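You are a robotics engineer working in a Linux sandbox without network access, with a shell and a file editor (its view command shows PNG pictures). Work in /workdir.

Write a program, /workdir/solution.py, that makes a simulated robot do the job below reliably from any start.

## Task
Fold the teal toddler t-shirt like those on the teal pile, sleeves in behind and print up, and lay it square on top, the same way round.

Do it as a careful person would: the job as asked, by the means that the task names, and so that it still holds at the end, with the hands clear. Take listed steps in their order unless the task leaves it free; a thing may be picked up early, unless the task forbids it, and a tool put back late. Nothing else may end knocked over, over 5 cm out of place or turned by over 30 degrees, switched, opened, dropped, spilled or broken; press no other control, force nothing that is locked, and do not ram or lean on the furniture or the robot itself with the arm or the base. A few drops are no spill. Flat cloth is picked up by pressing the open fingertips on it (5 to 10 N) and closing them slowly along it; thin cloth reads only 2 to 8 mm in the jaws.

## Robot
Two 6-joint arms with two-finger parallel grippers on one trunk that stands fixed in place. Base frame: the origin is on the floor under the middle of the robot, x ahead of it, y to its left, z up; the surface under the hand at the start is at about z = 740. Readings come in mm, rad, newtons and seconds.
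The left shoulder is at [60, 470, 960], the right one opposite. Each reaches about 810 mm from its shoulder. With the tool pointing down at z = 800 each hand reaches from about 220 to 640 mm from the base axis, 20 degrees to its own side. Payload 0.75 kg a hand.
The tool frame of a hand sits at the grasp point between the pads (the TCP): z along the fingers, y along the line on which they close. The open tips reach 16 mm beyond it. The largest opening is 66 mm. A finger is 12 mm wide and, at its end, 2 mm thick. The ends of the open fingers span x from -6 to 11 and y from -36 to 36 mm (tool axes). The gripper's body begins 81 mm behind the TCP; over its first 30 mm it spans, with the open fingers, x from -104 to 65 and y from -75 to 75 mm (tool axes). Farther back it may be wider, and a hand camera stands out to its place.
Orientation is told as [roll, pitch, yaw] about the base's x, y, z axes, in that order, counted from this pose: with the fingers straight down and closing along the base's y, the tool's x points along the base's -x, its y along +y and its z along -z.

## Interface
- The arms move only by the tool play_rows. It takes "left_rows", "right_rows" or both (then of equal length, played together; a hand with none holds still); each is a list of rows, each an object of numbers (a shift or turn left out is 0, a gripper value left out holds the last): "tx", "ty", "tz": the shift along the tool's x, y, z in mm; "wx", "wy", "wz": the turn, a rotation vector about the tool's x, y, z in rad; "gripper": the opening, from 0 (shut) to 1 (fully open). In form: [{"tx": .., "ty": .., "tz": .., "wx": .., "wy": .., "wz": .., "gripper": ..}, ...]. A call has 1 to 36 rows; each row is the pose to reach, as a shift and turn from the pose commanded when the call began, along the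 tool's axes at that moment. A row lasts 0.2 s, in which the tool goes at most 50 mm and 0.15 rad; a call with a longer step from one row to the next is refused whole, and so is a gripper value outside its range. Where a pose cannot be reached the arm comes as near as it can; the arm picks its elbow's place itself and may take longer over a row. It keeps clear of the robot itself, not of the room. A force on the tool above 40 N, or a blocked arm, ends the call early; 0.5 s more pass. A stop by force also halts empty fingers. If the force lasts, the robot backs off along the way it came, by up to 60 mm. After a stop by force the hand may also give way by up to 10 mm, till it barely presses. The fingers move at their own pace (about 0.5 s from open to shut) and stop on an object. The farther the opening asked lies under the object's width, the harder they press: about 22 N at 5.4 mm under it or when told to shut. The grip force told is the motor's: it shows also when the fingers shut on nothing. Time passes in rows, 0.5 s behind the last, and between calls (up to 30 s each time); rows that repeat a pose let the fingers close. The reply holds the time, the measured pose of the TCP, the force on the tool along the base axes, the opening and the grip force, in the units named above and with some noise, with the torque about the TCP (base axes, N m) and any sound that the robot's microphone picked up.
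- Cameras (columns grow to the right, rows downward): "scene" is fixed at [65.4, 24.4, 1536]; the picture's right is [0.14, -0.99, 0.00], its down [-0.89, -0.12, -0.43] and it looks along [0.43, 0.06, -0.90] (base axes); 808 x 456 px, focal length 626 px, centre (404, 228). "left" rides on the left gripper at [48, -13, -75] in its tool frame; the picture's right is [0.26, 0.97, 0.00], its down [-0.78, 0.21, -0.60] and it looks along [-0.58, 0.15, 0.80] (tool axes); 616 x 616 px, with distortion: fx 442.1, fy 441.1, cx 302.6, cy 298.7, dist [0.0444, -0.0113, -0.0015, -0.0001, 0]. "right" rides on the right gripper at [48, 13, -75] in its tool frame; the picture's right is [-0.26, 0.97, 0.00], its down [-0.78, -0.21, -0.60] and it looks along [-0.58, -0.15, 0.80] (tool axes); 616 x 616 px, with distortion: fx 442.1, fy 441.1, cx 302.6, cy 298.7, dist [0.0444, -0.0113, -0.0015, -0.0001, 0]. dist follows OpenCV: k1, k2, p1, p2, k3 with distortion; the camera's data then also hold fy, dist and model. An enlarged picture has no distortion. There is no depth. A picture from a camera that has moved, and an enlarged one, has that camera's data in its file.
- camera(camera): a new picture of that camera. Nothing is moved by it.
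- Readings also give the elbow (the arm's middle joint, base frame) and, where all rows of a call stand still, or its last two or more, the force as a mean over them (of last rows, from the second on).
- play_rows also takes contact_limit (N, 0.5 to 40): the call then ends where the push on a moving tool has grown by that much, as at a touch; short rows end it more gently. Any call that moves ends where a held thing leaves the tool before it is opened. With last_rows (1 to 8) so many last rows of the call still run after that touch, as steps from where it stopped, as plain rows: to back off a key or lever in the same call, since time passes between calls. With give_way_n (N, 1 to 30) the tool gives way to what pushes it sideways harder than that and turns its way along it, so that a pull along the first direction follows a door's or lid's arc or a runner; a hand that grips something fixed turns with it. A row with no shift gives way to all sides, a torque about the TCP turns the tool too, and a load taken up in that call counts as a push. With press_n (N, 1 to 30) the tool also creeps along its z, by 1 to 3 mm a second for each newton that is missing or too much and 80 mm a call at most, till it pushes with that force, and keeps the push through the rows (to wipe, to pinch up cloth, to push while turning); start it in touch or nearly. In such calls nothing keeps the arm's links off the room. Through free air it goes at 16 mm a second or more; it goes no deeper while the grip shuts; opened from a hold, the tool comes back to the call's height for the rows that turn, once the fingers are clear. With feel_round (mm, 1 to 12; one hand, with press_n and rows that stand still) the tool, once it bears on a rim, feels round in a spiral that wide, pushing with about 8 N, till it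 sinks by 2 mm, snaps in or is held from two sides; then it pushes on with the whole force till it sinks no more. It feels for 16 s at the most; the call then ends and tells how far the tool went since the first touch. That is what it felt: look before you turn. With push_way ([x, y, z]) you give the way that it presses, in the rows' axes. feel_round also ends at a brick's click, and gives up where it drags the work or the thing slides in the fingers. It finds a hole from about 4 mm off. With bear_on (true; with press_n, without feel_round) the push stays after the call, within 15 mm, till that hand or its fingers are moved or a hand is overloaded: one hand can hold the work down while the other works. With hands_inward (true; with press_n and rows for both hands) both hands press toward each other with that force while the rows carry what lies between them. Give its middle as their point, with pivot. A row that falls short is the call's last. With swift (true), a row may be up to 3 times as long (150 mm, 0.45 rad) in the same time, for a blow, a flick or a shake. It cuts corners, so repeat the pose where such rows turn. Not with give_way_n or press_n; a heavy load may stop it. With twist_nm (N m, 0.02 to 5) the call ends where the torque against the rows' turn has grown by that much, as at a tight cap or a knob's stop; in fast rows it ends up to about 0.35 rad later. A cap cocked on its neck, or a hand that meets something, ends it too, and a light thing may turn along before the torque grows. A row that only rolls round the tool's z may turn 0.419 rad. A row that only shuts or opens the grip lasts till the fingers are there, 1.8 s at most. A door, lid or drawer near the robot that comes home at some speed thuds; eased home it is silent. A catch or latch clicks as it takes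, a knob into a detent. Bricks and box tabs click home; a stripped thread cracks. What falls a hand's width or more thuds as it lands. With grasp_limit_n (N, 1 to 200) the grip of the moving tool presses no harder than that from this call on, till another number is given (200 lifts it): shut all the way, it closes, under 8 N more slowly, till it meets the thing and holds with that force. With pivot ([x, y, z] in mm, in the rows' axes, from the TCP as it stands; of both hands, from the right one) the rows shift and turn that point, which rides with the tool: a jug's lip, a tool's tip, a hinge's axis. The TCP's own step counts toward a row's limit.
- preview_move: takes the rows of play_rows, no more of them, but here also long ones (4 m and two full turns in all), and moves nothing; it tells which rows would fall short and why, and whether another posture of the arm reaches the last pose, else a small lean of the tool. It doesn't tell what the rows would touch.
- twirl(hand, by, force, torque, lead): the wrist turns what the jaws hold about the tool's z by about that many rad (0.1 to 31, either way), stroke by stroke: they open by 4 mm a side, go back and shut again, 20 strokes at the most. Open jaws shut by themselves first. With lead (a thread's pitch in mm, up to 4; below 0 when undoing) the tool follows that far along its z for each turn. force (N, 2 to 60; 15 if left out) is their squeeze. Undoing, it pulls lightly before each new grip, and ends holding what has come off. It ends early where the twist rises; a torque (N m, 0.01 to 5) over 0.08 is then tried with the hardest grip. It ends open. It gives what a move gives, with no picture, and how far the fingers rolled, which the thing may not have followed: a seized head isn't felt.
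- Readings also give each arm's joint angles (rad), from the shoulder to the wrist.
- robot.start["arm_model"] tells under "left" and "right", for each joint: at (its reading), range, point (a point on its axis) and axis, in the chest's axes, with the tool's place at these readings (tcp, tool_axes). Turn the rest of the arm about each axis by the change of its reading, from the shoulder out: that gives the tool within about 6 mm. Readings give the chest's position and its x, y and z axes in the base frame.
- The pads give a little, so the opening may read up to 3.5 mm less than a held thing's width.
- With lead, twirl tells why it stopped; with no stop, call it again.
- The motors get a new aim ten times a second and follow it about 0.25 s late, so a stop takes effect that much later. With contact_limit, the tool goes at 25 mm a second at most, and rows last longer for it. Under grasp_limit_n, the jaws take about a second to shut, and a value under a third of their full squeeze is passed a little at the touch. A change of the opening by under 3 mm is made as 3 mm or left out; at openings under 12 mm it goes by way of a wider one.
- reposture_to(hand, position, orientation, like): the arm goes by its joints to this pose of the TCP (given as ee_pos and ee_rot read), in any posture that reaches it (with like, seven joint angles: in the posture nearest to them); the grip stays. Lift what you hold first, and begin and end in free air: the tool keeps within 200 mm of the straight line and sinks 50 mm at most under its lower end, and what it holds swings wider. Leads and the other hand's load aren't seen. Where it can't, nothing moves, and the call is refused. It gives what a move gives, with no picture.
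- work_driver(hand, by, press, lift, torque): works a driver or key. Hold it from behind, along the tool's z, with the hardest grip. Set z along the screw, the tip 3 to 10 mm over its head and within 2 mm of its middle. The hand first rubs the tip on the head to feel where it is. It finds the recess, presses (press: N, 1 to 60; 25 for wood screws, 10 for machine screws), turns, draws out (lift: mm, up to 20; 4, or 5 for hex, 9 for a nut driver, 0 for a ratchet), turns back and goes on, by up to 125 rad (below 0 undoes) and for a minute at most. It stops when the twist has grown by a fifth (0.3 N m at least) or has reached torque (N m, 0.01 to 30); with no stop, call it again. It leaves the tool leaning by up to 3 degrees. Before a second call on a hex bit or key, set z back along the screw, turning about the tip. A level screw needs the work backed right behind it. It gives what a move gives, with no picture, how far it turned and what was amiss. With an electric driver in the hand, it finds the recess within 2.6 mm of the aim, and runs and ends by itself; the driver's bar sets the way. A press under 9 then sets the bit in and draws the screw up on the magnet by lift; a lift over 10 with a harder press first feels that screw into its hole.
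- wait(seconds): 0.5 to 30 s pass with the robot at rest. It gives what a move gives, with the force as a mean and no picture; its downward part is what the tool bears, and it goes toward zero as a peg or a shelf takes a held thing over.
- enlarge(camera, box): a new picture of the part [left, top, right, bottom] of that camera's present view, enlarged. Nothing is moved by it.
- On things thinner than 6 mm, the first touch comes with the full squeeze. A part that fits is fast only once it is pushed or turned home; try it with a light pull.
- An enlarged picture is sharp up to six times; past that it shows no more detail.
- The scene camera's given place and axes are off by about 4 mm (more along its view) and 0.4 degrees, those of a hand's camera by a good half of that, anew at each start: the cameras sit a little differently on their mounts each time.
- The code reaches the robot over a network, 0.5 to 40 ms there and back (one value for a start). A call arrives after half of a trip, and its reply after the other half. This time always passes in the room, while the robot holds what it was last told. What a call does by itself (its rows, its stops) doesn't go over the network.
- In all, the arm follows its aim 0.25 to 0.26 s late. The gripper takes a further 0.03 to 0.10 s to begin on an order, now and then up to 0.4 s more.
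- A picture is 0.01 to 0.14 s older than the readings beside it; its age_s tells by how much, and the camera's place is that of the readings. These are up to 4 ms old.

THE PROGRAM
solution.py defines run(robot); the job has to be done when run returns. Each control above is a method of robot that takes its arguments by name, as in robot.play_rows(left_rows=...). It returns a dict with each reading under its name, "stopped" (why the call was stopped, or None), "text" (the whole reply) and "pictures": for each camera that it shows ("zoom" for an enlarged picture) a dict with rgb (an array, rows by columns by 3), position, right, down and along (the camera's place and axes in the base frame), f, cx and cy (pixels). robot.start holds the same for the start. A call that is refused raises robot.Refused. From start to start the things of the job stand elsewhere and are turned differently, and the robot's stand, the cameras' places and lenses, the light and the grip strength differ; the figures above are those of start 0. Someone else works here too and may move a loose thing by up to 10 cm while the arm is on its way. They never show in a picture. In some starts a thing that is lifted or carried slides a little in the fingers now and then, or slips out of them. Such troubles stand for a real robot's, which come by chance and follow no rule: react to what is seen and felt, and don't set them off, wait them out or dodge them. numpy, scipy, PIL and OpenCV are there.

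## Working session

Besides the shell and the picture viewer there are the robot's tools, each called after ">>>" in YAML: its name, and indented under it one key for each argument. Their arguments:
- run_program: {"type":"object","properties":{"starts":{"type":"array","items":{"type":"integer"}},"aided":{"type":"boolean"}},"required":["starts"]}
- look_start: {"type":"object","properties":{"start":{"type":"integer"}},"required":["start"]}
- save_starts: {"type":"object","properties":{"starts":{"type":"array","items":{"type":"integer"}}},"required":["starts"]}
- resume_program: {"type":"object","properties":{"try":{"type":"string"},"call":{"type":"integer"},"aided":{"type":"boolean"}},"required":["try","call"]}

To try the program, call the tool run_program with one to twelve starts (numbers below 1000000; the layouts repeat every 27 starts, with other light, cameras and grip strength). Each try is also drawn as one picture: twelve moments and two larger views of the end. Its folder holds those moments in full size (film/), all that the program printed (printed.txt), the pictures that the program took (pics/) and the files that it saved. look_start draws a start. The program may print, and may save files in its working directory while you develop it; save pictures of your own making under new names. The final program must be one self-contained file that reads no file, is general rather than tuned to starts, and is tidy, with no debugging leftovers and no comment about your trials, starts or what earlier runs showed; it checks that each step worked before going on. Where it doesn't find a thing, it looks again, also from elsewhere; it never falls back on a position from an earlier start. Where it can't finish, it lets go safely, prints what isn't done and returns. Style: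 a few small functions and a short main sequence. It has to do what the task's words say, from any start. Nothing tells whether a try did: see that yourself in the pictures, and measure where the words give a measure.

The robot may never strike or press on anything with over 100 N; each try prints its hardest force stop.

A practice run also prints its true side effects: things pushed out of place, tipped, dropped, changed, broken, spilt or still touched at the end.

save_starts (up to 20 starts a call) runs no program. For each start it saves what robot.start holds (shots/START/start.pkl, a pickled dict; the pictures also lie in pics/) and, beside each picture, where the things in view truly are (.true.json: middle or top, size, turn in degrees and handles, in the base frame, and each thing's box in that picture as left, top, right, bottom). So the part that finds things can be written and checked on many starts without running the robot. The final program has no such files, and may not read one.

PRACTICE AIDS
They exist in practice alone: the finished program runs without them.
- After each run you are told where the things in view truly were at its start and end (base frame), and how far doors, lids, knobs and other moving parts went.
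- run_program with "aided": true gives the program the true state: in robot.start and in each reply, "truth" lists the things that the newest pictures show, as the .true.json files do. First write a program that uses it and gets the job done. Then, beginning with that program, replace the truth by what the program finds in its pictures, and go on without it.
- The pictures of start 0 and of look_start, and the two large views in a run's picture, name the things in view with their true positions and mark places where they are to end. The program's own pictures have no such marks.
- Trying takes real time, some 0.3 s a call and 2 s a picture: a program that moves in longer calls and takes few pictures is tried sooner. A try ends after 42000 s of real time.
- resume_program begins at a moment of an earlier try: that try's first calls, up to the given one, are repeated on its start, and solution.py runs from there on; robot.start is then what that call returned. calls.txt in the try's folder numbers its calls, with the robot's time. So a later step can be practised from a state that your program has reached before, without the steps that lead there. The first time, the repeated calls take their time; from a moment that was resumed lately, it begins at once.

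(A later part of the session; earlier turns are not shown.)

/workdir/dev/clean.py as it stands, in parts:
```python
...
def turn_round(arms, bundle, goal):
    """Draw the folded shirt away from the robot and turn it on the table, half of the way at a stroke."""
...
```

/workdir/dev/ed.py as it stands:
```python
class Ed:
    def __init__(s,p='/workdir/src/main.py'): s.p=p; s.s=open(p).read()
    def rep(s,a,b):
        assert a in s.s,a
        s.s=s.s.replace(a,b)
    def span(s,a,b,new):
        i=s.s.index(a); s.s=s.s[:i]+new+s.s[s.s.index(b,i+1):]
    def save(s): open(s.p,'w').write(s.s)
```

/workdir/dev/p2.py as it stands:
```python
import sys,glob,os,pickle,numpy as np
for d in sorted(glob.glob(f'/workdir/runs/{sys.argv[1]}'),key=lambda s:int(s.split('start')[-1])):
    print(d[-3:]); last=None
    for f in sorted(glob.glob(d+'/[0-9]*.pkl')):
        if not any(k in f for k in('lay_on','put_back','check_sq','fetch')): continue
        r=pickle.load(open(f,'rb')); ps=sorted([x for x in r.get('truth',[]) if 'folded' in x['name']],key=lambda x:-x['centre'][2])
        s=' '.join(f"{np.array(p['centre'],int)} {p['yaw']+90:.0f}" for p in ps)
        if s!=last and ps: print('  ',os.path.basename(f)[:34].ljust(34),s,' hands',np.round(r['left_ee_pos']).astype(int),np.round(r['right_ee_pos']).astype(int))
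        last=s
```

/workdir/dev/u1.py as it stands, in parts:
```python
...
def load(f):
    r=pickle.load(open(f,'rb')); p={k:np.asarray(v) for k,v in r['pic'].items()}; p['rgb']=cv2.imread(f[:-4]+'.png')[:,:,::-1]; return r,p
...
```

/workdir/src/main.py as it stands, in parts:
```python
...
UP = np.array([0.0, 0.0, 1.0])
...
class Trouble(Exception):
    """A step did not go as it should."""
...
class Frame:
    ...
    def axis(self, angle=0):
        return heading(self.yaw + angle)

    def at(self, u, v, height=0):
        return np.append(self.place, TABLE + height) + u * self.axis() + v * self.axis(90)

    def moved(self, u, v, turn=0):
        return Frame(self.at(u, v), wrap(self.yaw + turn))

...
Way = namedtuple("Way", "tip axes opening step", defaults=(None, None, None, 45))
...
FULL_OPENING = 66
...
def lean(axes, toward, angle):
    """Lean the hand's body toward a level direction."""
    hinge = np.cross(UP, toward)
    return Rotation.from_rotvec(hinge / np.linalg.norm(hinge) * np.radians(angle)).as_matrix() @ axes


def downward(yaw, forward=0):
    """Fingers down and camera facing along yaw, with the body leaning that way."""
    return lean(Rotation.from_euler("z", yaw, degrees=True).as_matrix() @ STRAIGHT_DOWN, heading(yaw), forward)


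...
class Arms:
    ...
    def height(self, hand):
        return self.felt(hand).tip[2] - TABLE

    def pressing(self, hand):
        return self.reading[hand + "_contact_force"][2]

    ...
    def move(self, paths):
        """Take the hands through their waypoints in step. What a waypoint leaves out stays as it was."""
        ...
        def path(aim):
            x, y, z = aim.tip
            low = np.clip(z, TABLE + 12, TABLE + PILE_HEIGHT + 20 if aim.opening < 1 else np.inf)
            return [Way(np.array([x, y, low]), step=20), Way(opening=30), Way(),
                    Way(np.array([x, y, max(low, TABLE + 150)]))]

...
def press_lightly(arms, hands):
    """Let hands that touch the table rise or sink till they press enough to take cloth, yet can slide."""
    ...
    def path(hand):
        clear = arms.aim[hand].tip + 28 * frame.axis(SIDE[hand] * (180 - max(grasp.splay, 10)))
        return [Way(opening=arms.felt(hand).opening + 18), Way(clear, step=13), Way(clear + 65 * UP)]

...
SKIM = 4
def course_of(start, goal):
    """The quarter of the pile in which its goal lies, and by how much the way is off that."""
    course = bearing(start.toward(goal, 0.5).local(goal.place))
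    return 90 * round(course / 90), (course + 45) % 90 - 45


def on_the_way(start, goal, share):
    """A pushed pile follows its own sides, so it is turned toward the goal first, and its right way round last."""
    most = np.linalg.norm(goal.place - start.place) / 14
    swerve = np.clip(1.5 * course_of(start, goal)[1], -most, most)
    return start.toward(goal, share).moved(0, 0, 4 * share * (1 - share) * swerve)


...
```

```bash
cd /workdir; grep TROUBLE runs/039*/log.txt | cut -c1-220; awk '/check_square/{f=1} f' runs/039_start334/log.txt | sed 's/.push.push_pile.push_pile//' | cut -c1-420 | head -40; for s in 329 333 324; do echo "== $s"; grep -E "push" runs/039_start$s/log.txt | grep -v "^#[0-9]* pic" | sed 's/.push.push_pile.push_pile//' | cut -c1-130; done; python3 dev/p2.py '039_start3[23][93]'
```

```text
runs/039_start334/log.txt:TROUBLE put_back.push.push_pile.push_pile a place is out of reach
runs/039_start334/log.txt:TROUBLE put_back.push.push_pile.push_pile a place is out of reach
runs/039_start334/log.txt:TROUBLE put_back.push.push_pile.push_pile a place is out of reach
#161 pic scene check_square.see teal t:[324.0, -44.0, 792.0],None c=[[395.0, 15.0, 791.0], [408.0, -44.0, 790.0]] n=[412.0, 3.0, 785.0] folded:[333.0, -37.0, 770.0],-67.0 folded:[343.0, -43.0, 750.0],-70.0
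   motif 1187
   find pile with the shirt on it [0.98 1.  ] exp [335. -39.] 24 -> [333. -44.] 23.7 size [188. 173.]
#162 t=230.3 put_back.spot.spot_pile.look_down R [307 -51 890] e=[ 0 -1  2] F=[-13 -18  -2] g=64.0/0  
#163 pic right put_back.spot.spot_pile.look_down teal t:[324.0, -44.0, 792.0],None c=[[395.0, 15.0, 791.0], [408.0, -44.0, 790.0]] n=[412.0, 3.0, 785.0] folded:[333.0, -37.0, 770.0],-67.0 folded:[343.0, -43.0, 750.0],-70.0
   motif 1474
   find pile with the shirt on it [0.64 1.  ] exp [335. -39.] 24 -> [319. -46.] 24.4 size [195. 189.]
   push left [319. -46.] 24 -> [ 362. -175.] 19
TROUBLE put_back a place is out of reach
#165 t=239.0 put_back L [259  85 736] e=[ 3 -3 24] F=[0 0 5] g=65.5/0  left hand out of reach, approached as far as the arm can: row 25 (row 25: the arm would meet the robot's body; short by 7.0 mm and 0.0 rad)
#166 t=240.9 let_go L [262  82 890] e=[ -2   4 -19] F=[ 1  0 -6] g=29.5/0 R [ 340 -400  950] e=[ 0  2 -3] F=[ 3  0 -3] g=30.0/0  
#168 t=248.1 put_back.spot.spot_pile.look_down R [291 -58 890] e=[ 1 -2  2] F=[-12 -17  -2] g=64.0/0  
#169 pic right put_back.spot.spot_pile.look_down teal t:[324.0, -44.0, 792.0],None c=[[395.0, 15.0, 791.0], [408.0, -44.0, 790.0]] n=[412.0, 3.0, 785.0] folded:[333.0, -37.0, 770.0],-67.0 folded:[343.0, -43.0, 750.0],-70.0
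   motif 1385
   find pile with the shirt on it [0.68 1.  ] exp [319. -46.] 24 -> [320. -45.] 23.6 size [192. 187.]
   push left [320. -45.] 24 -> [ 363. -175.] 19
TROUBLE put_back a place is out of reach
#171 t=256.6 put_back L [262  87 736] e=[ 1  2 23] F=[ 1 -1  5] g=63.5/0  left hand out of reach, approached as far as the arm can: row 25 (row 25: the arm would meet the robot's body; short by 12.0 mm and 0.0 rad)
#172 t=258.6 let_go L [263  88 890] e=[ -4   6 -18] F=[ 0  0 -7] g=30.5/0 R [ 340 -400  950] e=[ 0  1 -2] F=[11  2  1] g=30.0/0  
#174 t=265.8 put_back.spot.spot_pile.look_down R [292 -57 890] e=[ 1 -2  2] F=[-12 -17  -2] g=66.0/0  
#175 pic right put_back.spot.spot_pile.look_down teal t:[324.0, -44.0, 792.0],None c=[[395.0, 15.0, 791.0], [408.0, -44.0, 790.0]] n=[412.0, 3.0, 785.0] folded:[333.0, -37.0, 770.0],-67.0 folded:[343.0, -43.0, 750.0],-70.0
   motif 1409
   find pile with the shirt on it [0.69 1.  ] exp [320. -45.] 24 -> [319. -46.] 23.9 size [192. 187.]
   push left [319. -46.] 24 -> [ 362. -175.] 19
TROUBLE put_back a place is out of reach
#177 t=274.4 put_back L [261  86 736] e=[ 0 -1 24] F=[ 1 -1  6] g=66.0/0  left hand out of reach, approached as far as the arm can: row 25 (row 25: the arm would meet the robot's body; short by 12.0 mm and 0.0 rad)
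#178 t=276.3 let_go L [261  85 890] e=[ -2   4 -18] F=[ 0 -1 -6] g=30.0/0 R [ 340 -400  950] e=[-1  2 -4] F=[5 1 0] g=30.0/0  
== 329
   push right [ 454. -416.] 8 -> [336. -52.] 15
#118 t=173.1 fetch R [ 473 -558  736] e=[3 3 4] F=[-8  1 11] g=65.2/0  
#119 t=173.8 fetch R [ 473 -558  744] e=[ 2  4 -4] F=[-1  0  2] g=65.9/0  
#120 t=174.7 fetch R [ 470 -537  744] e=[ 1 -6 -3] F=[14 -7 -2] g=65.9/0  
#121 t=175.6 fetch R [ 467 -516  746] e=[ 0 -4 -5] F=[13 -7  1] g=65.9/0  
#122 t=176.9 fetch R [ 459 -458  748] e=[ 0  0 -7] F=[13 -2 -2] g=65.9/0  
#123 t=178.0 fetch R [ 451 -411  750] e=[-2  1 -8] F=[12  0 -6] g=65.9/0  
#124 t=179.1 fetch R [ 440 -364  752] e=[-2  0 -8] F=[10  1 -5] g=65.9/0  
#125 t=180.2 fetch R [ 428 -318  752] e=[-5 -2 -8] F=[-4 -3 -5] g=65.9/0  
#126 t=181.3 fetch R [ 413 -272  752] e=[-2 -2 -1] F=[-7 -5  0] g=65.9/0  
#127 t=182.4 fetch R [ 397 -227  747] e=[1 0 5] F=[-11  -8   3] g=65.9/0  
#128 t=183.6 fetch R [ 379 -183  741] e=[ 7 -4 11] F=[ -6 -14  15] g=65.9/0  
#129 t=184.7 fetch R [ 360 -139  744] e=[ 6 -2  9] F=[ -6 -12   7] g=65.9/0  
#130 t=189.2 fetch R [ 367 -168  890] e=[ -2  -2 -10] F=[-2 -1 -6] g=65.9/0  
   push left [323. -51.] 19 -> [ 368. -175.] 24
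#158 t=225.0 put_back L [277  85 736] e=[ 3 -2 12] F=[-2  7 22] g=63.6/0  
#159 t=225.9 put_back.press_lightly L [277  85 739] e=[ 3 -2  9] F=[-1  8 18] g=63.6/1  
#160 t=226.8 put_back.press_lightly L [277  85 742] e=[ 3 -2  6] F=[-2  4 11] g=63.8/1  
#161 t=227.6 put_back L [277  85 752] e=[ 2  1 -4] F=[ 3 -4 -5] g=63.5/0  
#162 t=228.5 put_back L [284  64 752] e=[3 3 4] F=[-6  9  5] g=63.5/0  
#163 t=229.4 put_back L [291  44 749] e=[2 3 4] F=[-5 10  4] g=63.5/0  
#164 t=230.7 put_back L [310  -7 749] e=[3 4 3] F=[-6 12  5] g=63.5/0  
#165 t=231.8 put_back L [322 -49 749] e=[3 4 3] F=[-7 14  3] g=63.5/0  
#166 t=232.9 put_back L [331 -93 749] e=[3 5 2] F=[-9 18  4] g=63.5/0  
#167 t=236.4 put_back L [319 -65 890] e=[-1  1  2] F=[-12  25  -3] g=65.9/0  
   push right [ 355. -167.] 13 -> [ 454. -416.] 8
#172 t=248.9 put_back R [322 -27 736] e=[3 2 8] F=[-3 -5  6] g=65.9/0  
#173 t=249.8 put_back.press_lightly R [322 -27 732] e=[ 4  2 12] F=[ -6 -12  11] g=65.9/0  
#174 t=250.7 put_back R [322 -27 748] e=[ 2  0 -3] F=[ 0 -1 -1] g=65.9/0  
#175 t=251.6 put_back R [327 -48 748] e=[-4  6 -4] F=[ 8 26 -1] g=65.9/0  
#176 t=252.6 put_back R [332 -69 751] e=[-4  2 -7] F=[ 8 22 -3] g=65.9/0  
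#177 t=253.9 put_back R [ 339 -125  754] e=[ -3  -1 -10] F=[ 7 15 -7] g=65.9/0  
#178 t=255.0 put_back R [ 348 -169  757] e=[-2  0 -9] F=[ 8 13 -7] g=65.9/0  
#179 t=256.1 put_back R [ 364 -211  757] e=[-3  2 -7] F=[ 8 13 -7] g=65.9/0  
#180 t=257.2 put_back R [ 384 -251  756] e=[-3  2 -8] F=[ 8 12 -6] g=65.9/0  
#181 t=258.3 put_back R [ 410 -289  756] e=[-5  2 -8] F=[-1  0 -5] g=65.9/0  
#182 t=259.4 put_back R [ 442 -327  756] e=[-1  6  5] F=[-12  -6   6] g=65.9/0  
#183 t=263.3 put_back R [ 438 -297  890] e=[-3  0 -7] F=[-7 -2 -7] g=65.9/0  
== 333
   push right [ 463. -387.] 25 -> [ 473. -410.] 25
#8 t=13.2 centre.make_room R [ 403 -256  736] e=[3 5 7] F=[2 0 4] g=66.1/0  
#9 t=14.1 centre.make_room.press_lightly R [ 403 -256  734] e=[3 5 7] F=[2 0 4] g=66.1/0  
#10 t=15.0 centre.make_room.press_lightly R [ 403 -256  731] e=[3 5 8] F=[ 3 -1  9] g=65.9/0  
#11 t=15.9 centre.make_room.press_lightly R [ 403 -256  729] e=[ 3  5 11] F=[ 1  1 16] g=66.1/0  
#12 t=16.8 centre.make_room R [ 403 -256  744] e=[-1  3 -4] F=[ 4  3 -5] g=66.1/0  
#13 t=17.8 centre.make_room R [ 412 -276  744] e=[-6  9 -5] F=[ 7  9 -1] g=65.9/0  
#14 t=18.7 centre.make_room R [ 421 -295  747] e=[-3  5 -8] F=[ 6  4 -5] g=66.1/0  
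#15 t=19.6 centre.make_room R [ 436 -328  750] e=[ -5   6 -10] F=[ 3  2 -5] g=66.1/0  
#16 t=23.1 centre.make_room R [ 423 -301  890] e=[ -3   0 -10] F=[ 4  1 -4] g=66.1/0  
   push right [ 474. -427.] 22 -> [336. -52.] 15
#133 t=200.9 fetch R [ 527 -561  736] e=[2 4 6] F=[-6  0 14] g=64.6/2  
#134 t=201.7 fetch R [ 527 -561  746] e=[ 2  4 -4] F=[-4  1  3] g=63.9/0  
#135 t=202.6 fetch R [ 519 -541  746] e=[ 2 -6 -4] F=[13 -8  3] g=64.1/0  
#136 t=203.5 fetch R [ 511 -521  749] e=[-2 -3 -7] F=[13 -6  0] g=64.3/0  
#137 t=204.8 fetch R [ 490 -464  752] e=[ -5   2 -11] F=[13 -1 -5] g=64.3/0  
#138 t=205.9 fetch R [ 473 -417  756] e=[ -5   1 -12] F=[13  0 -5] g=64.3/0  
#139 t=207.1 fetch R [ 455 -370  757] e=[ -2   1 -10] F=[12  1 -6] g=64.3/0  
#140 t=208.2 fetch R [ 437 -324  757] e=[-1 -1 -9] F=[11  2 -5] g=64.3/0  
#141 t=209.3 fetch R [ 419 -277  755] e=[-3 -2 -6] F=[ 5  2 -5] g=64.3/0  
#142 t=210.4 fetch R [ 399 -231  753] e=[-2 -2  1] F=[-6 -6  1] g=64.3/0  
#143 t=211.5 fetch R [ 380 -185  747] e=[ 2 -2  3] F=[-8 -7  3] g=64.3/0  
#144 t=212.6 fetch R [ 360 -139  744] e=[ 3 -1  5] F=[-6 -9  3] g=64.3/0  
#145 t=217.2 fetch R [ 367 -168  890] e=[ -3   0 -10] F=[ 8  8 -4] g=64.3/0  
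   push left [372. -46.] 15 -> [ 406. -175.] 12
#182 t=268.8 put_back L [334  93 736] e=[ 5 -2 14] F=[-4  9 23] g=66.1/0  
#183 t=269.7 put_back.press_lightly L [334  93 739] e=[ 5 -2 11] F=[-2  7 20] g=66.1/0  
#184 t=270.7 put_back.press_lightly L [334  93 742] e=[ 5 -1  7] F=[-4  6 14] g=66.1/0  
#185 t=271.4 put_back L [334  93 754] e=[ 4  1 -4] F=[ 4 -6 -4] g=65.9/0  
#186 t=272.3 put_back L [339  72 754] e=[1 3 3] F=[-8  8  3] g=66.1/0  
#187 t=273.2 put_back L [345  52 752] e=[1 5 3] F=[-7 10  3] g=66.1/0  
#188 t=274.5 put_back L [358  -2 751] e=[3 7 2] F=[-8 14  4] g=66.1/0  
#189 t=275.7 put_back L [372 -45 751] e=[3 6 2] F=[-10  16   4] g=66.1/0  
#190 t=276.9 put_back L [388 -87 752] e=[5 6 2] F=[-13  20   5] g=66.1/0  
#191 t=280.6 put_back L [382 -58 890] e=[3 3 0] F=[-14  24  -4] g=66.1/0  
   push right [ 414. -181.] 16 -> [ 463. -387.] 25
#196 t=292.8 put_back R [375 -42 736] e=[2 1 9] F=[-12 -21   9] g=65.5/0  
#197 t=293.7 put_back.press_lightly R [375 -42 732] e=[ 3  2 13] F=[-13 -23  11] g=65.3/0  
#198 t=294.6 put_back R [375 -42 749] e=[ 3  2 -4] F=[12 18  0] g=66.1/0  
#199 t=295.5 put_back R [381 -63 749] e=[-6  9 -4] F=[10 22  0] g=66.1/0  
#200 t=296.4 put_back R [387 -84 751] e=[-8  8 -6] F=[ 8 19 -3] g=65.9/0  
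#201 t=297.5 put_back R [ 407 -134  754] e=[-7  5 -8] F=[ 9 17 -2] g=65.9/0  
#202 t=298.6 put_back R [ 419 -175  756] e=[ -3   1 -10] F=[10 12 -4] g=66.1/0  
#203 t=299.8 put_back R [ 426 -216  758] e=[ -3   4 -12] F=[10 10 -4] g=66.1/0  
#204 t=300.9 put_back R [ 428 -259  760] e=[ -6   2 -12] F=[10 10 -7] g=66.1/0  
#205 t=302.0 put_back R [ 425 -305  760] e=[-3  4 -9] F=[ 8  8 -7] g=66.1/0  
#206 t=305.5 put_back R [ 413 -278  890] e=[-2  1 -4] F=[-6 -2 -4] g=66.1/0  
== 324
   push right [ 377. -315.] -13 -> [ 371. -341.] -13
#8 t=14.1 centre.make_room R [ 410 -174  736] e=[2 3 6] F=[1 0 5] g=65.7/0  
#9 t=15.0 centre.make_room.press_lightly R [ 410 -174  733] e=[2 4 7] F=[1 0 7] g=65.7/0  
#10 t=15.9 centre.make_room.press_lightly R [ 410 -174  730] e=[ 3  4 10] F=[-3 -2 11] g=65.5/0  
#11 t=16.9 centre.make_room R [ 410 -174  744] e=[ 1  2 -4] F=[ 4  4 -1] g=65.8/1  
#12 t=17.8 centre.make_room R [ 405 -195  744] e=[-2  6 -4] F=[ 8 12 -1] g=65.6/0  
#13 t=18.8 centre.make_room R [ 400 -216  746] e=[-3  3 -6] F=[10  8 -5] g=65.7/0  
#14 t=19.9 centre.make_room R [ 392 -253  748] e=[-3  3 -7] F=[ 9  6 -6] g=65.7/0  
#15 t=24.2 centre.make_room R [ 399 -224  890] e=[-3 -1 -8] F=[ 2  2 -4] g=65.7/0  
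   push right [ 361. -363.] -16 -> [332. -26.] 5
#132 t=205.4 fetch R [ 321 -502  736] e=[4 5 5] F=[ 3 -2  6] g=66.0/0  
#133 t=206.3 fetch.press_lightly R [ 321 -502  734] e=[4 5 6] F=[ 2 -1 17] g=66.0/0  
#134 t=207.1 fetch R [ 321 -502  744] e=[ 0  6 -4] F=[ 6 -2 -9] g=66.0/0  
#135 t=208.0 fetch R [ 327 -481  744] e=[-5  4 -3] F=[-4  0 -5] g=66.0/0  
#136 t=209.0 fetch R [ 333 -460  747] e=[-4  4 -2] F=[-5  0 -4] g=66.0/0  
#137 t=210.3 fetch R [ 348 -405  747] e=[1 2 3] F=[-8 -3  3] g=66.0/0  
#138 t=211.4 fetch R [ 357 -357  743] e=[2 0 6] F=[-8 -7  8] g=66.0/0  
#139 t=212.8 fetch R [ 361 -308  740] e=[ 7 -1  9] F=[ -8 -10  12] g=66.0/0  
#140 t=213.9 fetch R [ 362 -259  742] e=[4 0 6] F=[-7 -9  6] g=66.0/0  
#141 t=215.1 fetch R [ 359 -211  745] e=[ 3 -1  4] F=[-8 -8  4] g=66.0/0  
#142 t=216.2 fetch R [ 351 -163  747] e=[1 0 6] F=[-8 -9  4] g=66.0/0  
#143 t=217.3 fetch R [ 340 -116  747] e=[ 2 -2  5] F=[-7 -9  3] g=66.0/0  
#144 t=221.5 fetch R [ 343 -146  890] e=[-2 -1 -9] F=[ 2  3 -5] g=66.0/0  
   push left [355. -36.] 4 -> [ 366. -175.] 9
#180 t=268.2 put_back L [345 107 736] e=[ 2 -4  7] F=[-1  0  5] g=66.0/0  
#181 t=269.2 put_back.press_lightly L [345 107 733] e=[ 2 -4  8] F=[-3  4  9] g=65.8/0  
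#182 t=270.1 put_back.press_lightly L [345 107 730] e=[ 3 -5 11] F=[-3  6 13] g=65.6/0  
#183 t=271.0 put_back L [345 107 744] e=[ 2 -3 -4] F=[ 4 -3 -4] g=66.0/0  
#184 t=272.0 put_back L [346  86 744] e=[1 0 6] F=[-9  9  4] g=66.0/0  
#185 t=272.9 put_back L [348  64 740] e=[2 2 6] F=[-8 11  4] g=66.0/0  
#186 t=274.2 put_back L [354   7 739] e=[3 1 6] F=[-9 12  3] g=66.0/0  
#187 t=275.4 put_back L [355 -39 739] e=[4 2 3] F=[-10  15   3] g=66.0/0  
#188 t=276.5 put_back L [352 -86 741] e=[3 1 1] F=[-10  19   3] g=66.0/0  
#189 t=280.7 put_back L [347 -56 890] e=[1 0 3] F=[-12  25  -5] g=66.0/0  
   push right [ 362. -186.] 4 -> [ 377. -315.] -13
#194 t=292.9 put_back R [351 -42 736] e=[ 3  3 10] F=[-3 -2  8] g=63.5/0  
#195 t=294.4 put_back.press_lightly R [351 -42 732] e=[ 2  3 14] F=[ 4 13 12] g=65.1/0  
#196 t=295.3 put_back R [351 -42 750] e=[ 1  2 -4] F=[11 20 -1] g=66.0/0  
#197 t=296.2 put_back R [353 -64 750] e=[-3  5 -3] F=[ 8 21  0] g=65.9/0  
#198 t=297.2 put_back R [354 -85 752] e=[ 0  1 -5] F=[ 8 16 -2] g=66.0/0  
#199 t=298.5 put_back R [ 357 -139  754] e=[ 0  0 -8] F=[ 7 14 -4] g=66.0/0  
#200 t=299.6 put_back R [ 371 -182  756] e=[-4 -1 -9] F=[ 8 12 -6] g=66.0/0  
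#201 t=300.8 put_back R [ 398 -227  758] e=[ -4  -3 -10] F=[ 1  2 -7] g=66.0/0  
#202 t=305.3 put_back R [ 405 -198  890] e=[-2  0 -9] F=[12  9 -1] g=66.0/0  
329
   116_r_fetch.spot.spot_pile.look_do [ 454 -429  770] 9 [ 459 -420  750] 6  hands [343 402 963] [ 428 -416  906]
   132_s_fetch.see.pkl                [329 -55 770] 21 [338 -62 750] 19  hands [341 402 964] [ 343 -400  962]
   154_s_check_square.see.pkl         [329 -55 770] 21  hands [338 399 962] [ 338 -400  958]
   170_r_put_back.spot.spot_pile.look [ 361 -172  770] 16  hands [342 402 962] [ 346 -185  908]
   185_r_put_back.spot.spot_pile.look [ 467 -407  770] 7  hands [341 403 963] [ 430 -415  905]
333
   131_r_fetch.spot.spot_pile.look_do [ 475 -418  770] 17 [ 478 -404  750] 15  hands [346 402 960] [ 453 -433  904]
   147_s_fetch.see.pkl                [367 -43 770] 11 [373 -46 750] 11  hands [344 403 961] [ 344 -400  961]
   173_s_snap.lay_on_pile.end.pkl     [367 -43 770] 11  hands [285  32 809] [ 312 -131  806]
   194_r_put_back.spot.spot_pile.look [ 412 -178  770] 10  hands [341 402 964] [ 383 -180  908]
   208_r_put_back.spot.spot_pile.look [ 458 -399  770] 15  hands [340 402 965] [ 440 -393  903]
```

```bash
cd /workdir && python3 - <<'E'
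import cv2,glob,numpy as np
rows=[]
for s in (329,333,324):
    fs=sorted(glob.glob(f'runs/039_start{s}/*put_back*.png'))
    ims=[cv2.resize(cv2.imread(f),(480,480)) for f in fs[:3]]
    f=cv2.imread(sorted(glob.glob(f'runs/039_start{s}/film/*'))[-1]); ims.append(cv2.resize(f,(640,480)))
    rows.append(np.hstack(ims))
cv2.imwrite('m.png',np.vstack(rows))
E
ls runs/039_start329/film
```

```text
00_0s.png
01_22s.png
02_46s.png
03_67s.png
04_91s.png
05_112s.png
06_144s.png
07_163s.png
08_192s.png
09_203s.png
10_225s.png
11_269s.png
```

View /workdir/m.png

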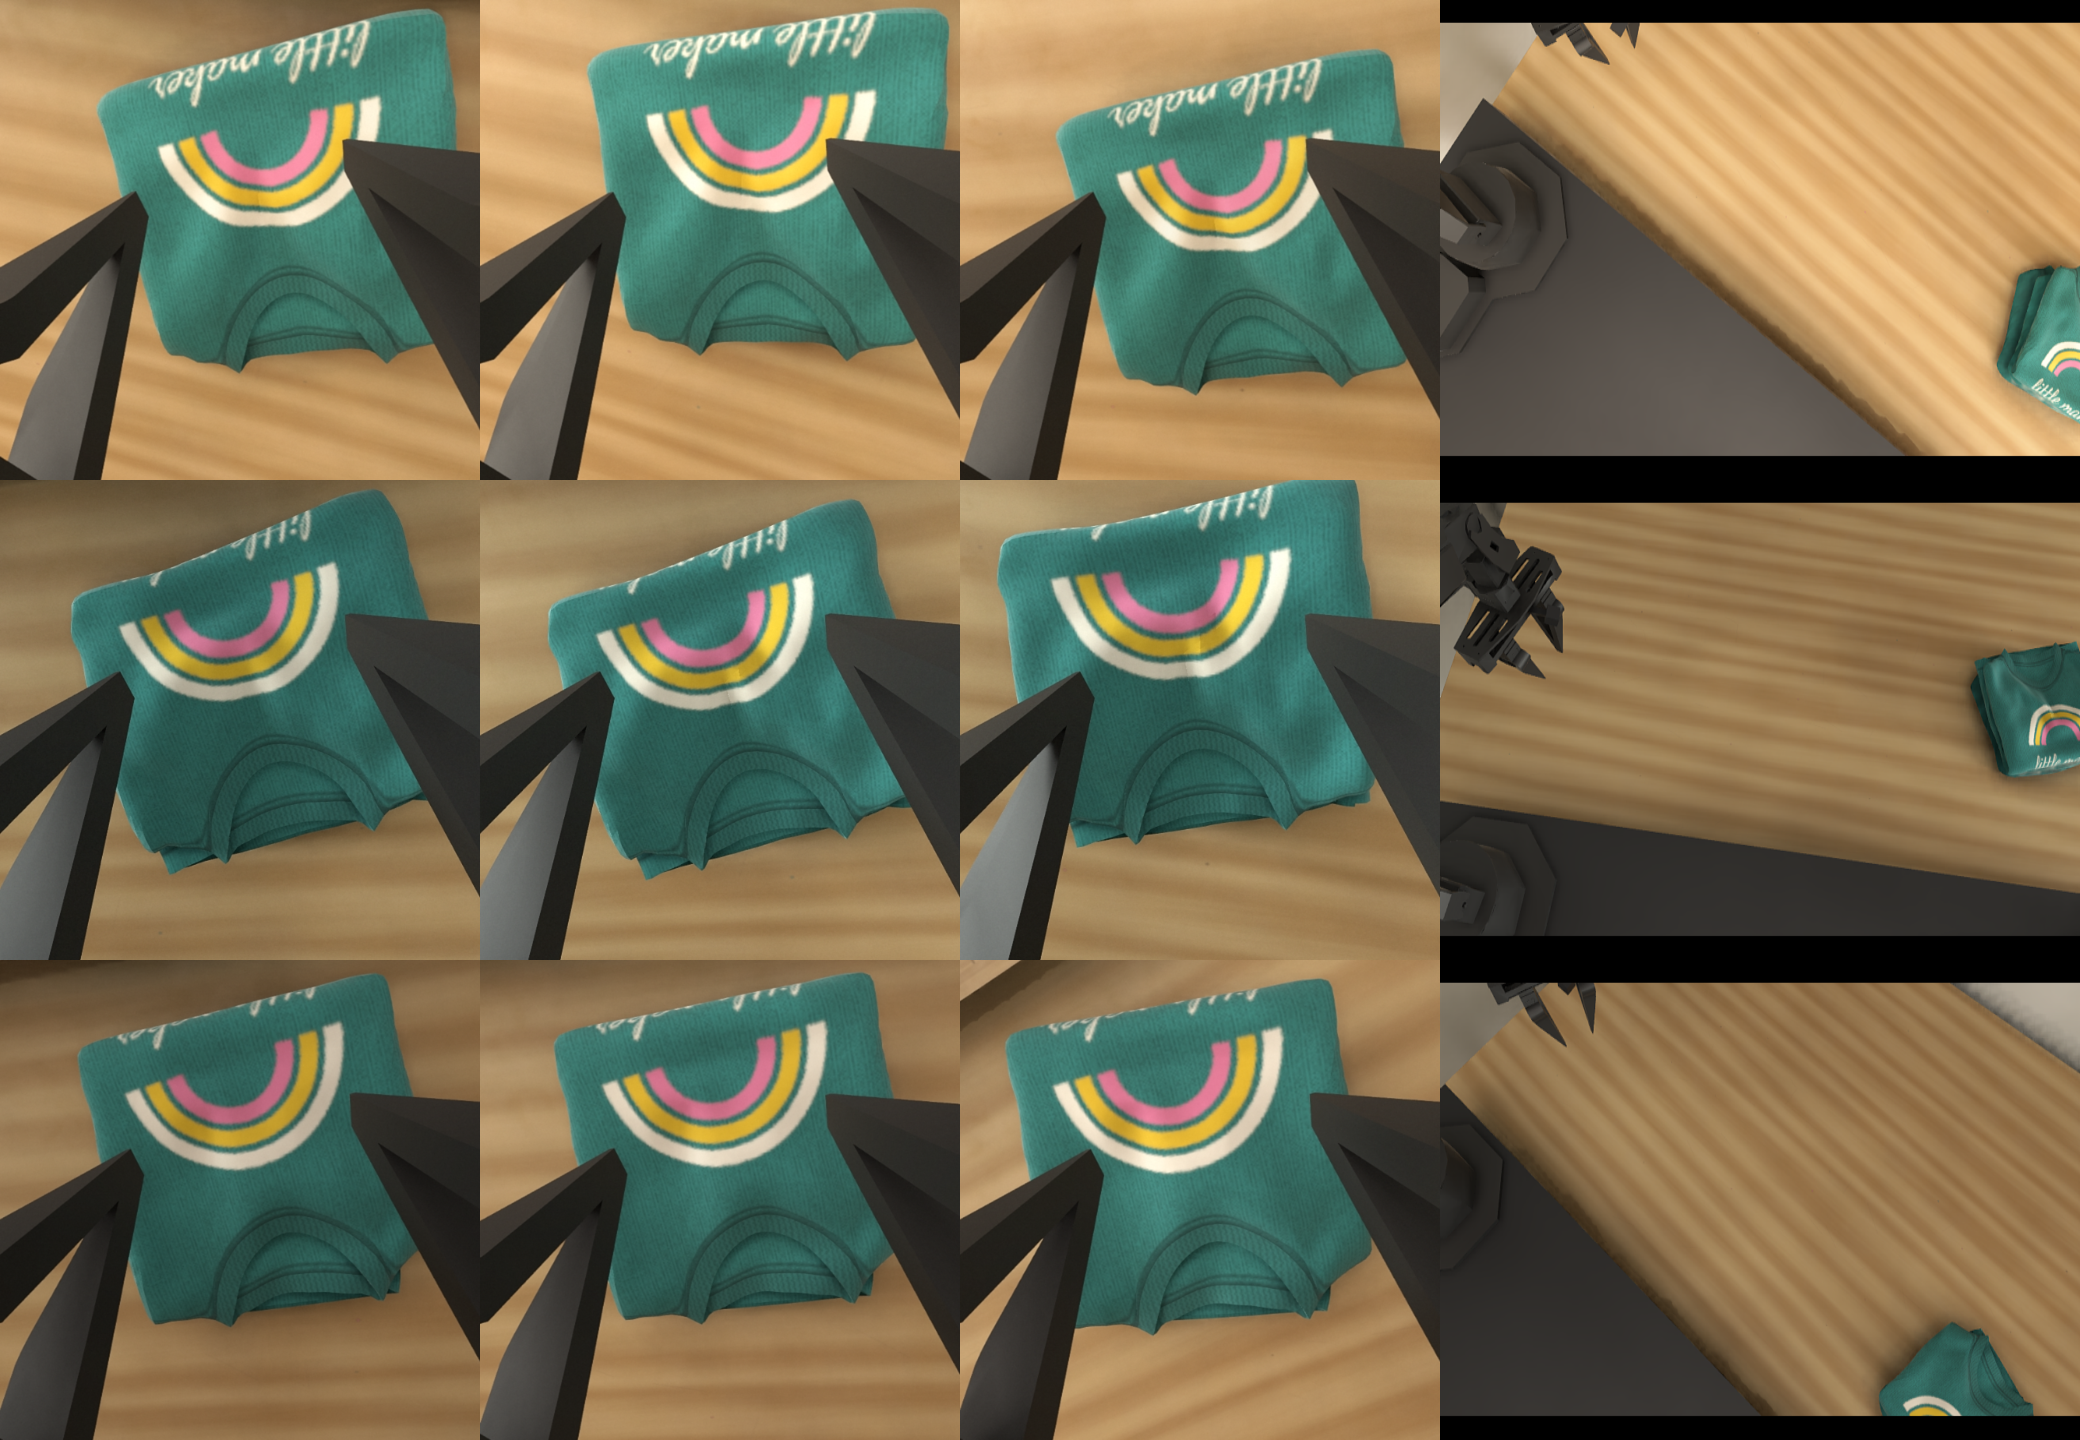

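```bash
cd /workdir && cat dev/fin.py; python3 - <<'E'
import glob,pickle,numpy as np
R=[]
for d in sorted(glob.glob('runs/03[789]_start*')):
    fs=sorted(glob.glob(d+'/*check_square*.pkl'))
    if not fs: continue
    T=pickle.load(open(fs[0],'rb'))['truth']
    s=[t for t in T if 'neck' in t]; p=sorted([t for t in T if 'folded' in t['name']],key=lambda t:-t['centre'][2])
    if not s or not p: continue
    s=s[0]; p=p[0]; a=np.radians(p['yaw']+90); M=np.array([[np.cos(a),np.sin(a)],[-np.sin(a),np.cos(a)]])
    loc=lambda q:(np.array(q)[...,:2]-p['centre'][:2])@M.T
    h=loc(s['own_corners'][:2]); n=loc(s['neck'])
    R.append([*(h[:,0]-n[0]),n[0],n[1]]); print(d[5:],p['centre'][2],'hem-neck',(h[:,0]-n[0]).round(),'hem v',h[:,1].round(),'neck',n.round())
R=np.array(R); print(R.mean(0),R.std(0)); print(s)
E
```

```text
"""fin.py RUNGLOB: the shirt's true box in the true frame of the pile's top shirt, when held / let go / at the end"""
import sys,glob,os,pickle,numpy as np
def loc(P,tp):
    a=np.radians(tp['yaw']+90); R=np.array([[np.cos(a),np.sin(a)],[-np.sin(a),np.cos(a)]]); return (np.array(P)[...,:2]-np.array(tp['centre'][:2]))@R.T
def box(s,tp):
    c=loc(s['corners'],tp); c=c[np.argsort(-c[:,0])]; far=c[:2][np.argsort(-c[:2,1])]; near=c[2:][np.argsort(-c[2:,1])]
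    L=np.linalg.norm(far-near,axis=1).mean(); W=np.linalg.norm(far[0]-far[1]); d=(far-near).mean(0)
    return f"{L:.0f}x{W:.0f} yaw {np.degrees(np.arctan2(d[1],d[0])):3.0f} far {far[:,0].mean()-99.5:3.0f} near {-near[:,0].mean()-99.5:3.0f} L {(far[0,1]+near[0,1])/2-90:3.0f} R {-(far[1,1]+near[1,1])/2-90:3.0f} top {s['top_z']:.0f} neck {loc(s['neck'],tp).round()}"
for d in sorted(glob.glob(f'/workdir/runs/{sys.argv[1]}'),key=lambda s:int(s.split('start')[-1])):
    fs=sorted(glob.glob(d+'/[0-9]*.pkl')); out=[]; tp=None; first=None
    for f in fs:
        r=pickle.load(open(f,'rb')); T=r.get('truth',[]); ps=[x for x in T if 'folded' in x['name']]; ss=[x for x in T if 'neck' in x]
        if ps: tp=max(ps,key=lambda x:x['centre'][2])
        if ss and ss[0]['centre'][2]>780 and ss[0]['top_z']<840 and ps:
            if any(k in f for k in sys.argv[2:]): out.append(f"  {os.path.basename(f)[:28]:28} pile {tp['centre']} {tp['yaw']+90:.0f} | {box(ss[0],tp)}")
    print(d.split('/')[-1]); print('\n'.join(out))
037_start275 750.0 hem-neck [-14.   1.] hem v [ 27. -14.] neck [80.  4.]
037_start279 770.0 hem-neck [5. 7.] hem v [ 32. -40.] neck [80.  1.]
037_start297 750.0 hem-neck [-22. -24.] hem v [ 31. -39.] neck [85. 11.]
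037_start298 770.0 hem-neck [-14. -22.] hem v [ 52. -31.] neck [89. -2.]
037_start300 770.0 hem-neck [-23. -22.] hem v [ 45. -42.] neck [90. -4.]
037_start301 770.0 hem-neck [-12.  -4.] hem v [ 17. -43.] neck [ 85. -11.]
037_start307 770.0 hem-neck [-13. -19.] hem v [ 23. -49.] neck [87. -6.]
037_start308 770.0 hem-neck [-11. -27.] hem v [ 35. -33.] neck [ 90. -10.]
037_start309 770.0 hem-neck [-13.  -7.] hem v [ 28. -38.] neck [ 78. -21.]
037_start310 770.0 hem-neck [-12. -18.] hem v [ 20. -44.] neck [93.  5.]
038_start274 770.0 hem-neck [-28. -31.] hem v [ 24. -45.] neck [82. -6.]
038_start275 750.0 hem-neck [-20. -21.] hem v [ 24. -20.] neck [84. 15.]
038_start300 770.0 hem-neck [-20. -15.] hem v [ 55. -27.] neck [89.  3.]
038_start303 750.0 hem-neck [-32. -22.] hem v [59. -9.] neck [88.  5.]
038_start307 770.0 hem-neck [-13. -15.] hem v [  4. -49.] neck [ 85. -16.]
038_start325 770.0 hem-neck [-24. -21.] hem v [ 25. -44.] neck [84. -4.]
038_start326 770.0 hem-neck [-19. -18.] hem v [ 25. -27.] neck [80.  9.]
038_start331 770.0 hem-neck [ -4. -11.] hem v [35. -1.] neck [77. 12.]
038_start332 770.0 hem-neck [-21. -15.] hem v [ 44. -23.] neck [88. 19.]
038_start336 770.0 hem-neck [-4. -3.] hem v [  8. -54.] neck [ 81. -15.]
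039_start279 770.0 hem-neck [3. 1.] hem v [ 32. -46.] neck [80.  2.]
039_start324 770.0 hem-neck [ 2. -6.] hem v [ 12. -32.] neck [80. -1.]
039_start327 770.0 hem-neck [-17. -22.] hem v [ 11. -44.] neck [ 81. -19.]
039_start328 770.0 hem-neck [-11.  -8.] hem v [ 47. -18.] neck [88. -6.]
039_start329 770.0 hem-neck [-15. -18.] hem v [ 16. -52.] neck [93. -9.]
039_start333 770.0 hem-neck [-3.  4.] hem v [ 60. -41.] neck [79.  3.]
039_start334 770.0 hem-neck [-11. -22.] hem v [ 24. -36.] neck [88.  6.]
039_start335 770.0 hem-neck [5. 9.] hem v [ 33. -31.] neck [74. -8.]
039_start337 770.0 hem-neck [-10.  -8.] hem v [ 21. -42.] neck [85. -9.]
039_start351 770.0 hem-neck [-14. -19.] hem v [ 25. -47.] neck [82. -3.]
039_start358 770.0 hem-neck [-22. -21.] hem v [ 20. -30.] neck [89. 13.]
[-13.18298456 -13.43849088  84.22788903  -1.40118303] [ 9.12854145 10.23517473  4.85181927  9.90590669]
{'name': 'teal toddler t-shirt', 'centre': [324.0, -46.0, 792.0], 'corners': [[214.0, 6.0, 795.0], [279.0, -157.0, 785.0], [444.0, -98.0, 797.0], [380.0, 64.0, 793.0]], 'top_z': 811.0, 'own_corners': [[393.0, -1.0, 790.0], [412.0, -48.0, 789.0], [340.0, -24.0, 797.0], [298.0, -42.0, 794.0]], 'lies_open': 0.29, 'neck': [416.0, 0.0, 783.0]}
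```

```bash
cd /workdir && python3 - <<'E'
import glob,pickle,numpy as np,re
R=[]
def hn(f):
    T=pickle.load(open(f,'rb'))['truth']; s=[t for t in T if 'neck' in t]
    if not s: return [np.nan]*2
    s=s[0]; c=np.array(s['corners'])[:,:2]; n=np.array(s['neck'][:2]); m=c.mean(0)
    e=[c[1]-c[0]+c[2]-c[3],c[3]-c[0]+c[2]-c[1]]; e=[x/np.linalg.norm(x) for x in e]
    u=max(e,key=lambda x:abs(x@(n-m))); u=u*np.sign(u@(n-m)); v=np.array([-u[1],u[0]])
    h=np.array(s['own_corners'][:2])[:,:2].mean(0)
    return [(h-n)@u,(h-n)@v]
for d in sorted(glob.glob('runs/03[789]_start*')):
    g=lambda p,k:sorted(glob.glob(d+'/'+p+'.pkl'))[k]
    try: r=hn(g('*turn_round.see*',0))+hn(g('*turn_round.see*',-1))+hn(g('*s_lay_on_pile.see*',0))+hn(g('*check_square*',0))
    except IndexError: continue
    R.append(r); print(d[5:],np.round(r))
R=np.array(R); print(np.nanmean(R,0).round(1),np.nanstd(R,0).round(1))
E
```

```text
037_start275 [-22.  -6. -19.  -7. -19.  -5.  -7.   2.]
037_start279 [-12.   4. -11.   3. -13.   3.   6.  -5.]
037_start297 [-14.   9. -27. -11. -26. -11. -23. -15.]
037_start298 [-32.  14. -28.  17. -28.  17. -18.  13.]
037_start300 [-26.   8. -24.   6. -24.   5. -22.   7.]
037_start301 [-24.   1. -21.   2. -20.   2.  -8.  -1.]
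037_start303 [-28.  21. -28.  24. -27.  23. -19.  33.]
037_start304 [-27.   1. -26.   1. -26.  -0. -20.  -0.]
037_start307 [-24.  -8. -21. -10. -22. -11. -16.  -7.]
037_start308 [-27.   8. -26.   8. -27.   6. -20.  10.]
037_start309 [ -5.   4. -17.  -1. -18.  -1. -11.  15.]
037_start310 [-25.  -8. -24.  -9. -25.  -9. -16. -16.]
038_start274 [-18.  -2. -28.   3. -29.   1. -30.  -3.]
038_start275 [-31. -14. -30. -16. -27. -14. -21. -12.]
038_start279 [-29.  11. -29.   6. -21.  10. -17.  12.]
038_start300 [-26.  10. -23.   9. -24.  10. -16.  12.]
038_start303 [-37.  13. -34.  13. -34.  12. -26.  21.]
038_start307 [-25. -12. -25. -15. -25. -14. -14.  -7.]
038_start325 [-34.  -1. -33.  -2. -33.  -2. -22.  -6.]
038_start326 [-16. -13. -23. -10. -24.  -9. -18. -10.]
038_start331 [-20.  10. -19.  11. -18.   9.  -8.   5.]
038_start332 [  3.   1. -14.  -3. -14.  -3. -18.  -8.]
038_start336 [-22. -12. -23.  -8. -23. -12.  -3.  -8.]
039_start279 [-13.   4. -11.   0. -11.   1.   2.  -9.]
039_start324 [-12.   7. -18.  -2. -19.  -1.  -1.  -9.]
039_start327 [-31.   3. -31.  -4. -33.  -4. -20.   1.]
039_start328 [-20.  18. -19.  15. -19.  16. -10.  21.]
039_start329 [-21. -10. -22.  -9. -20. -10. -16. -10.]
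039_start330 [-16.   8. -37.   9. -38.   9. -34.  16.]
039_start333 [-15.  16. -15.  15. -17.   9.   0.   7.]
039_start334 [-29. -21. -31. -17. -30. -18. -17. -11.]
039_start335 [-14.   6. -12.  12. -14.  10.   7.   9.]
039_start337 [-24.  -1. -22.   2. -23.   4.  -9.  -2.]
039_start351 [  5.  -3.   1.  -3.   1.  -3. -16.  -9.]
039_start358 [-27. -21. -26. -20. -26. -22. -21. -19.]
[-21.2   1.3 -22.8   0.3 -22.8  -0.  -14.3   0.5] [ 9.4 10.5  7.6 10.5  7.3 10.3  9.4 12.1]
```

```bash
cd /workdir && python3 - <<'E'
import sys; sys.path.insert(0,'dev')
from ed import Ed
e=Ed()
e.span('def push_pile(','class Pile:','''def skim(arms, hand, ways):
    """Take fingers that touch the table through these places, just over it.

    On the table they jam, and too high over it they take only the top shirt. So their height is set right after
    each short stretch. They sink slowly, and rise whenever they touch the table again.
    """
    level = height = arms.height(hand) + SKIM
    for way in ways:
        arms.move({hand: [way._replace(tip=way.tip + height * UP)]})
        level = arms.height(hand) + SKIM if arms.pressing(hand) > 9 else level - 0.4
        height += 0.8 * (level - arms.height(hand)) * (way is not ways[0])


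def push_pile(arms, hand, start, goal, back):
    """Push the pile's foot with the open fingers, which lean back by the given angle."""
    side = course_of(start, goal)[0]
    depth, run_up, least_x = (90, 54, 288) if side % 180 else (99, 26, 0)

    def way(share, gap, height=0, step=15):
        pile = on_the_way(start, goal, share)
        facing = pile.moved(0, 0, side)
        axes = lean(downward(facing.yaw if side % 180 else pile.yaw), facing.axis(180), back if side else 0)
        return Way(np.maximum(facing.at(-depth - gap, 0, height), (least_x, -np.inf, 0)), axes, FULL_OPENING, step)

    ahead = Way(axes=downward(0))
    arms.move({hand: [ahead, way(0, run_up, 140, 45), way(0, run_up, 40, 30), way(0, run_up, -4, 11), Way()]})
    press_lightly(arms, [hand])
    if arms.height(hand) > 16:
        raise Trouble("the fingers have come down on the pile")
    shares = np.linspace(0, 1, int(np.linalg.norm(goal.place - start.place) / 28) + 2)
    skim(arms, hand, [way(0, gap) for gap in np.arange(run_up, 0, -20)] + [way(share, 0) for share in shares])
    arms.move({hand: [way(1, 25, 20), way(1, 30, 150, 40), ahead]})


''')
e.save()
E
sed -n '/^def skim/,/^class Pile/p' src/main.py >/dev/null
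```

```text
(no output)
```

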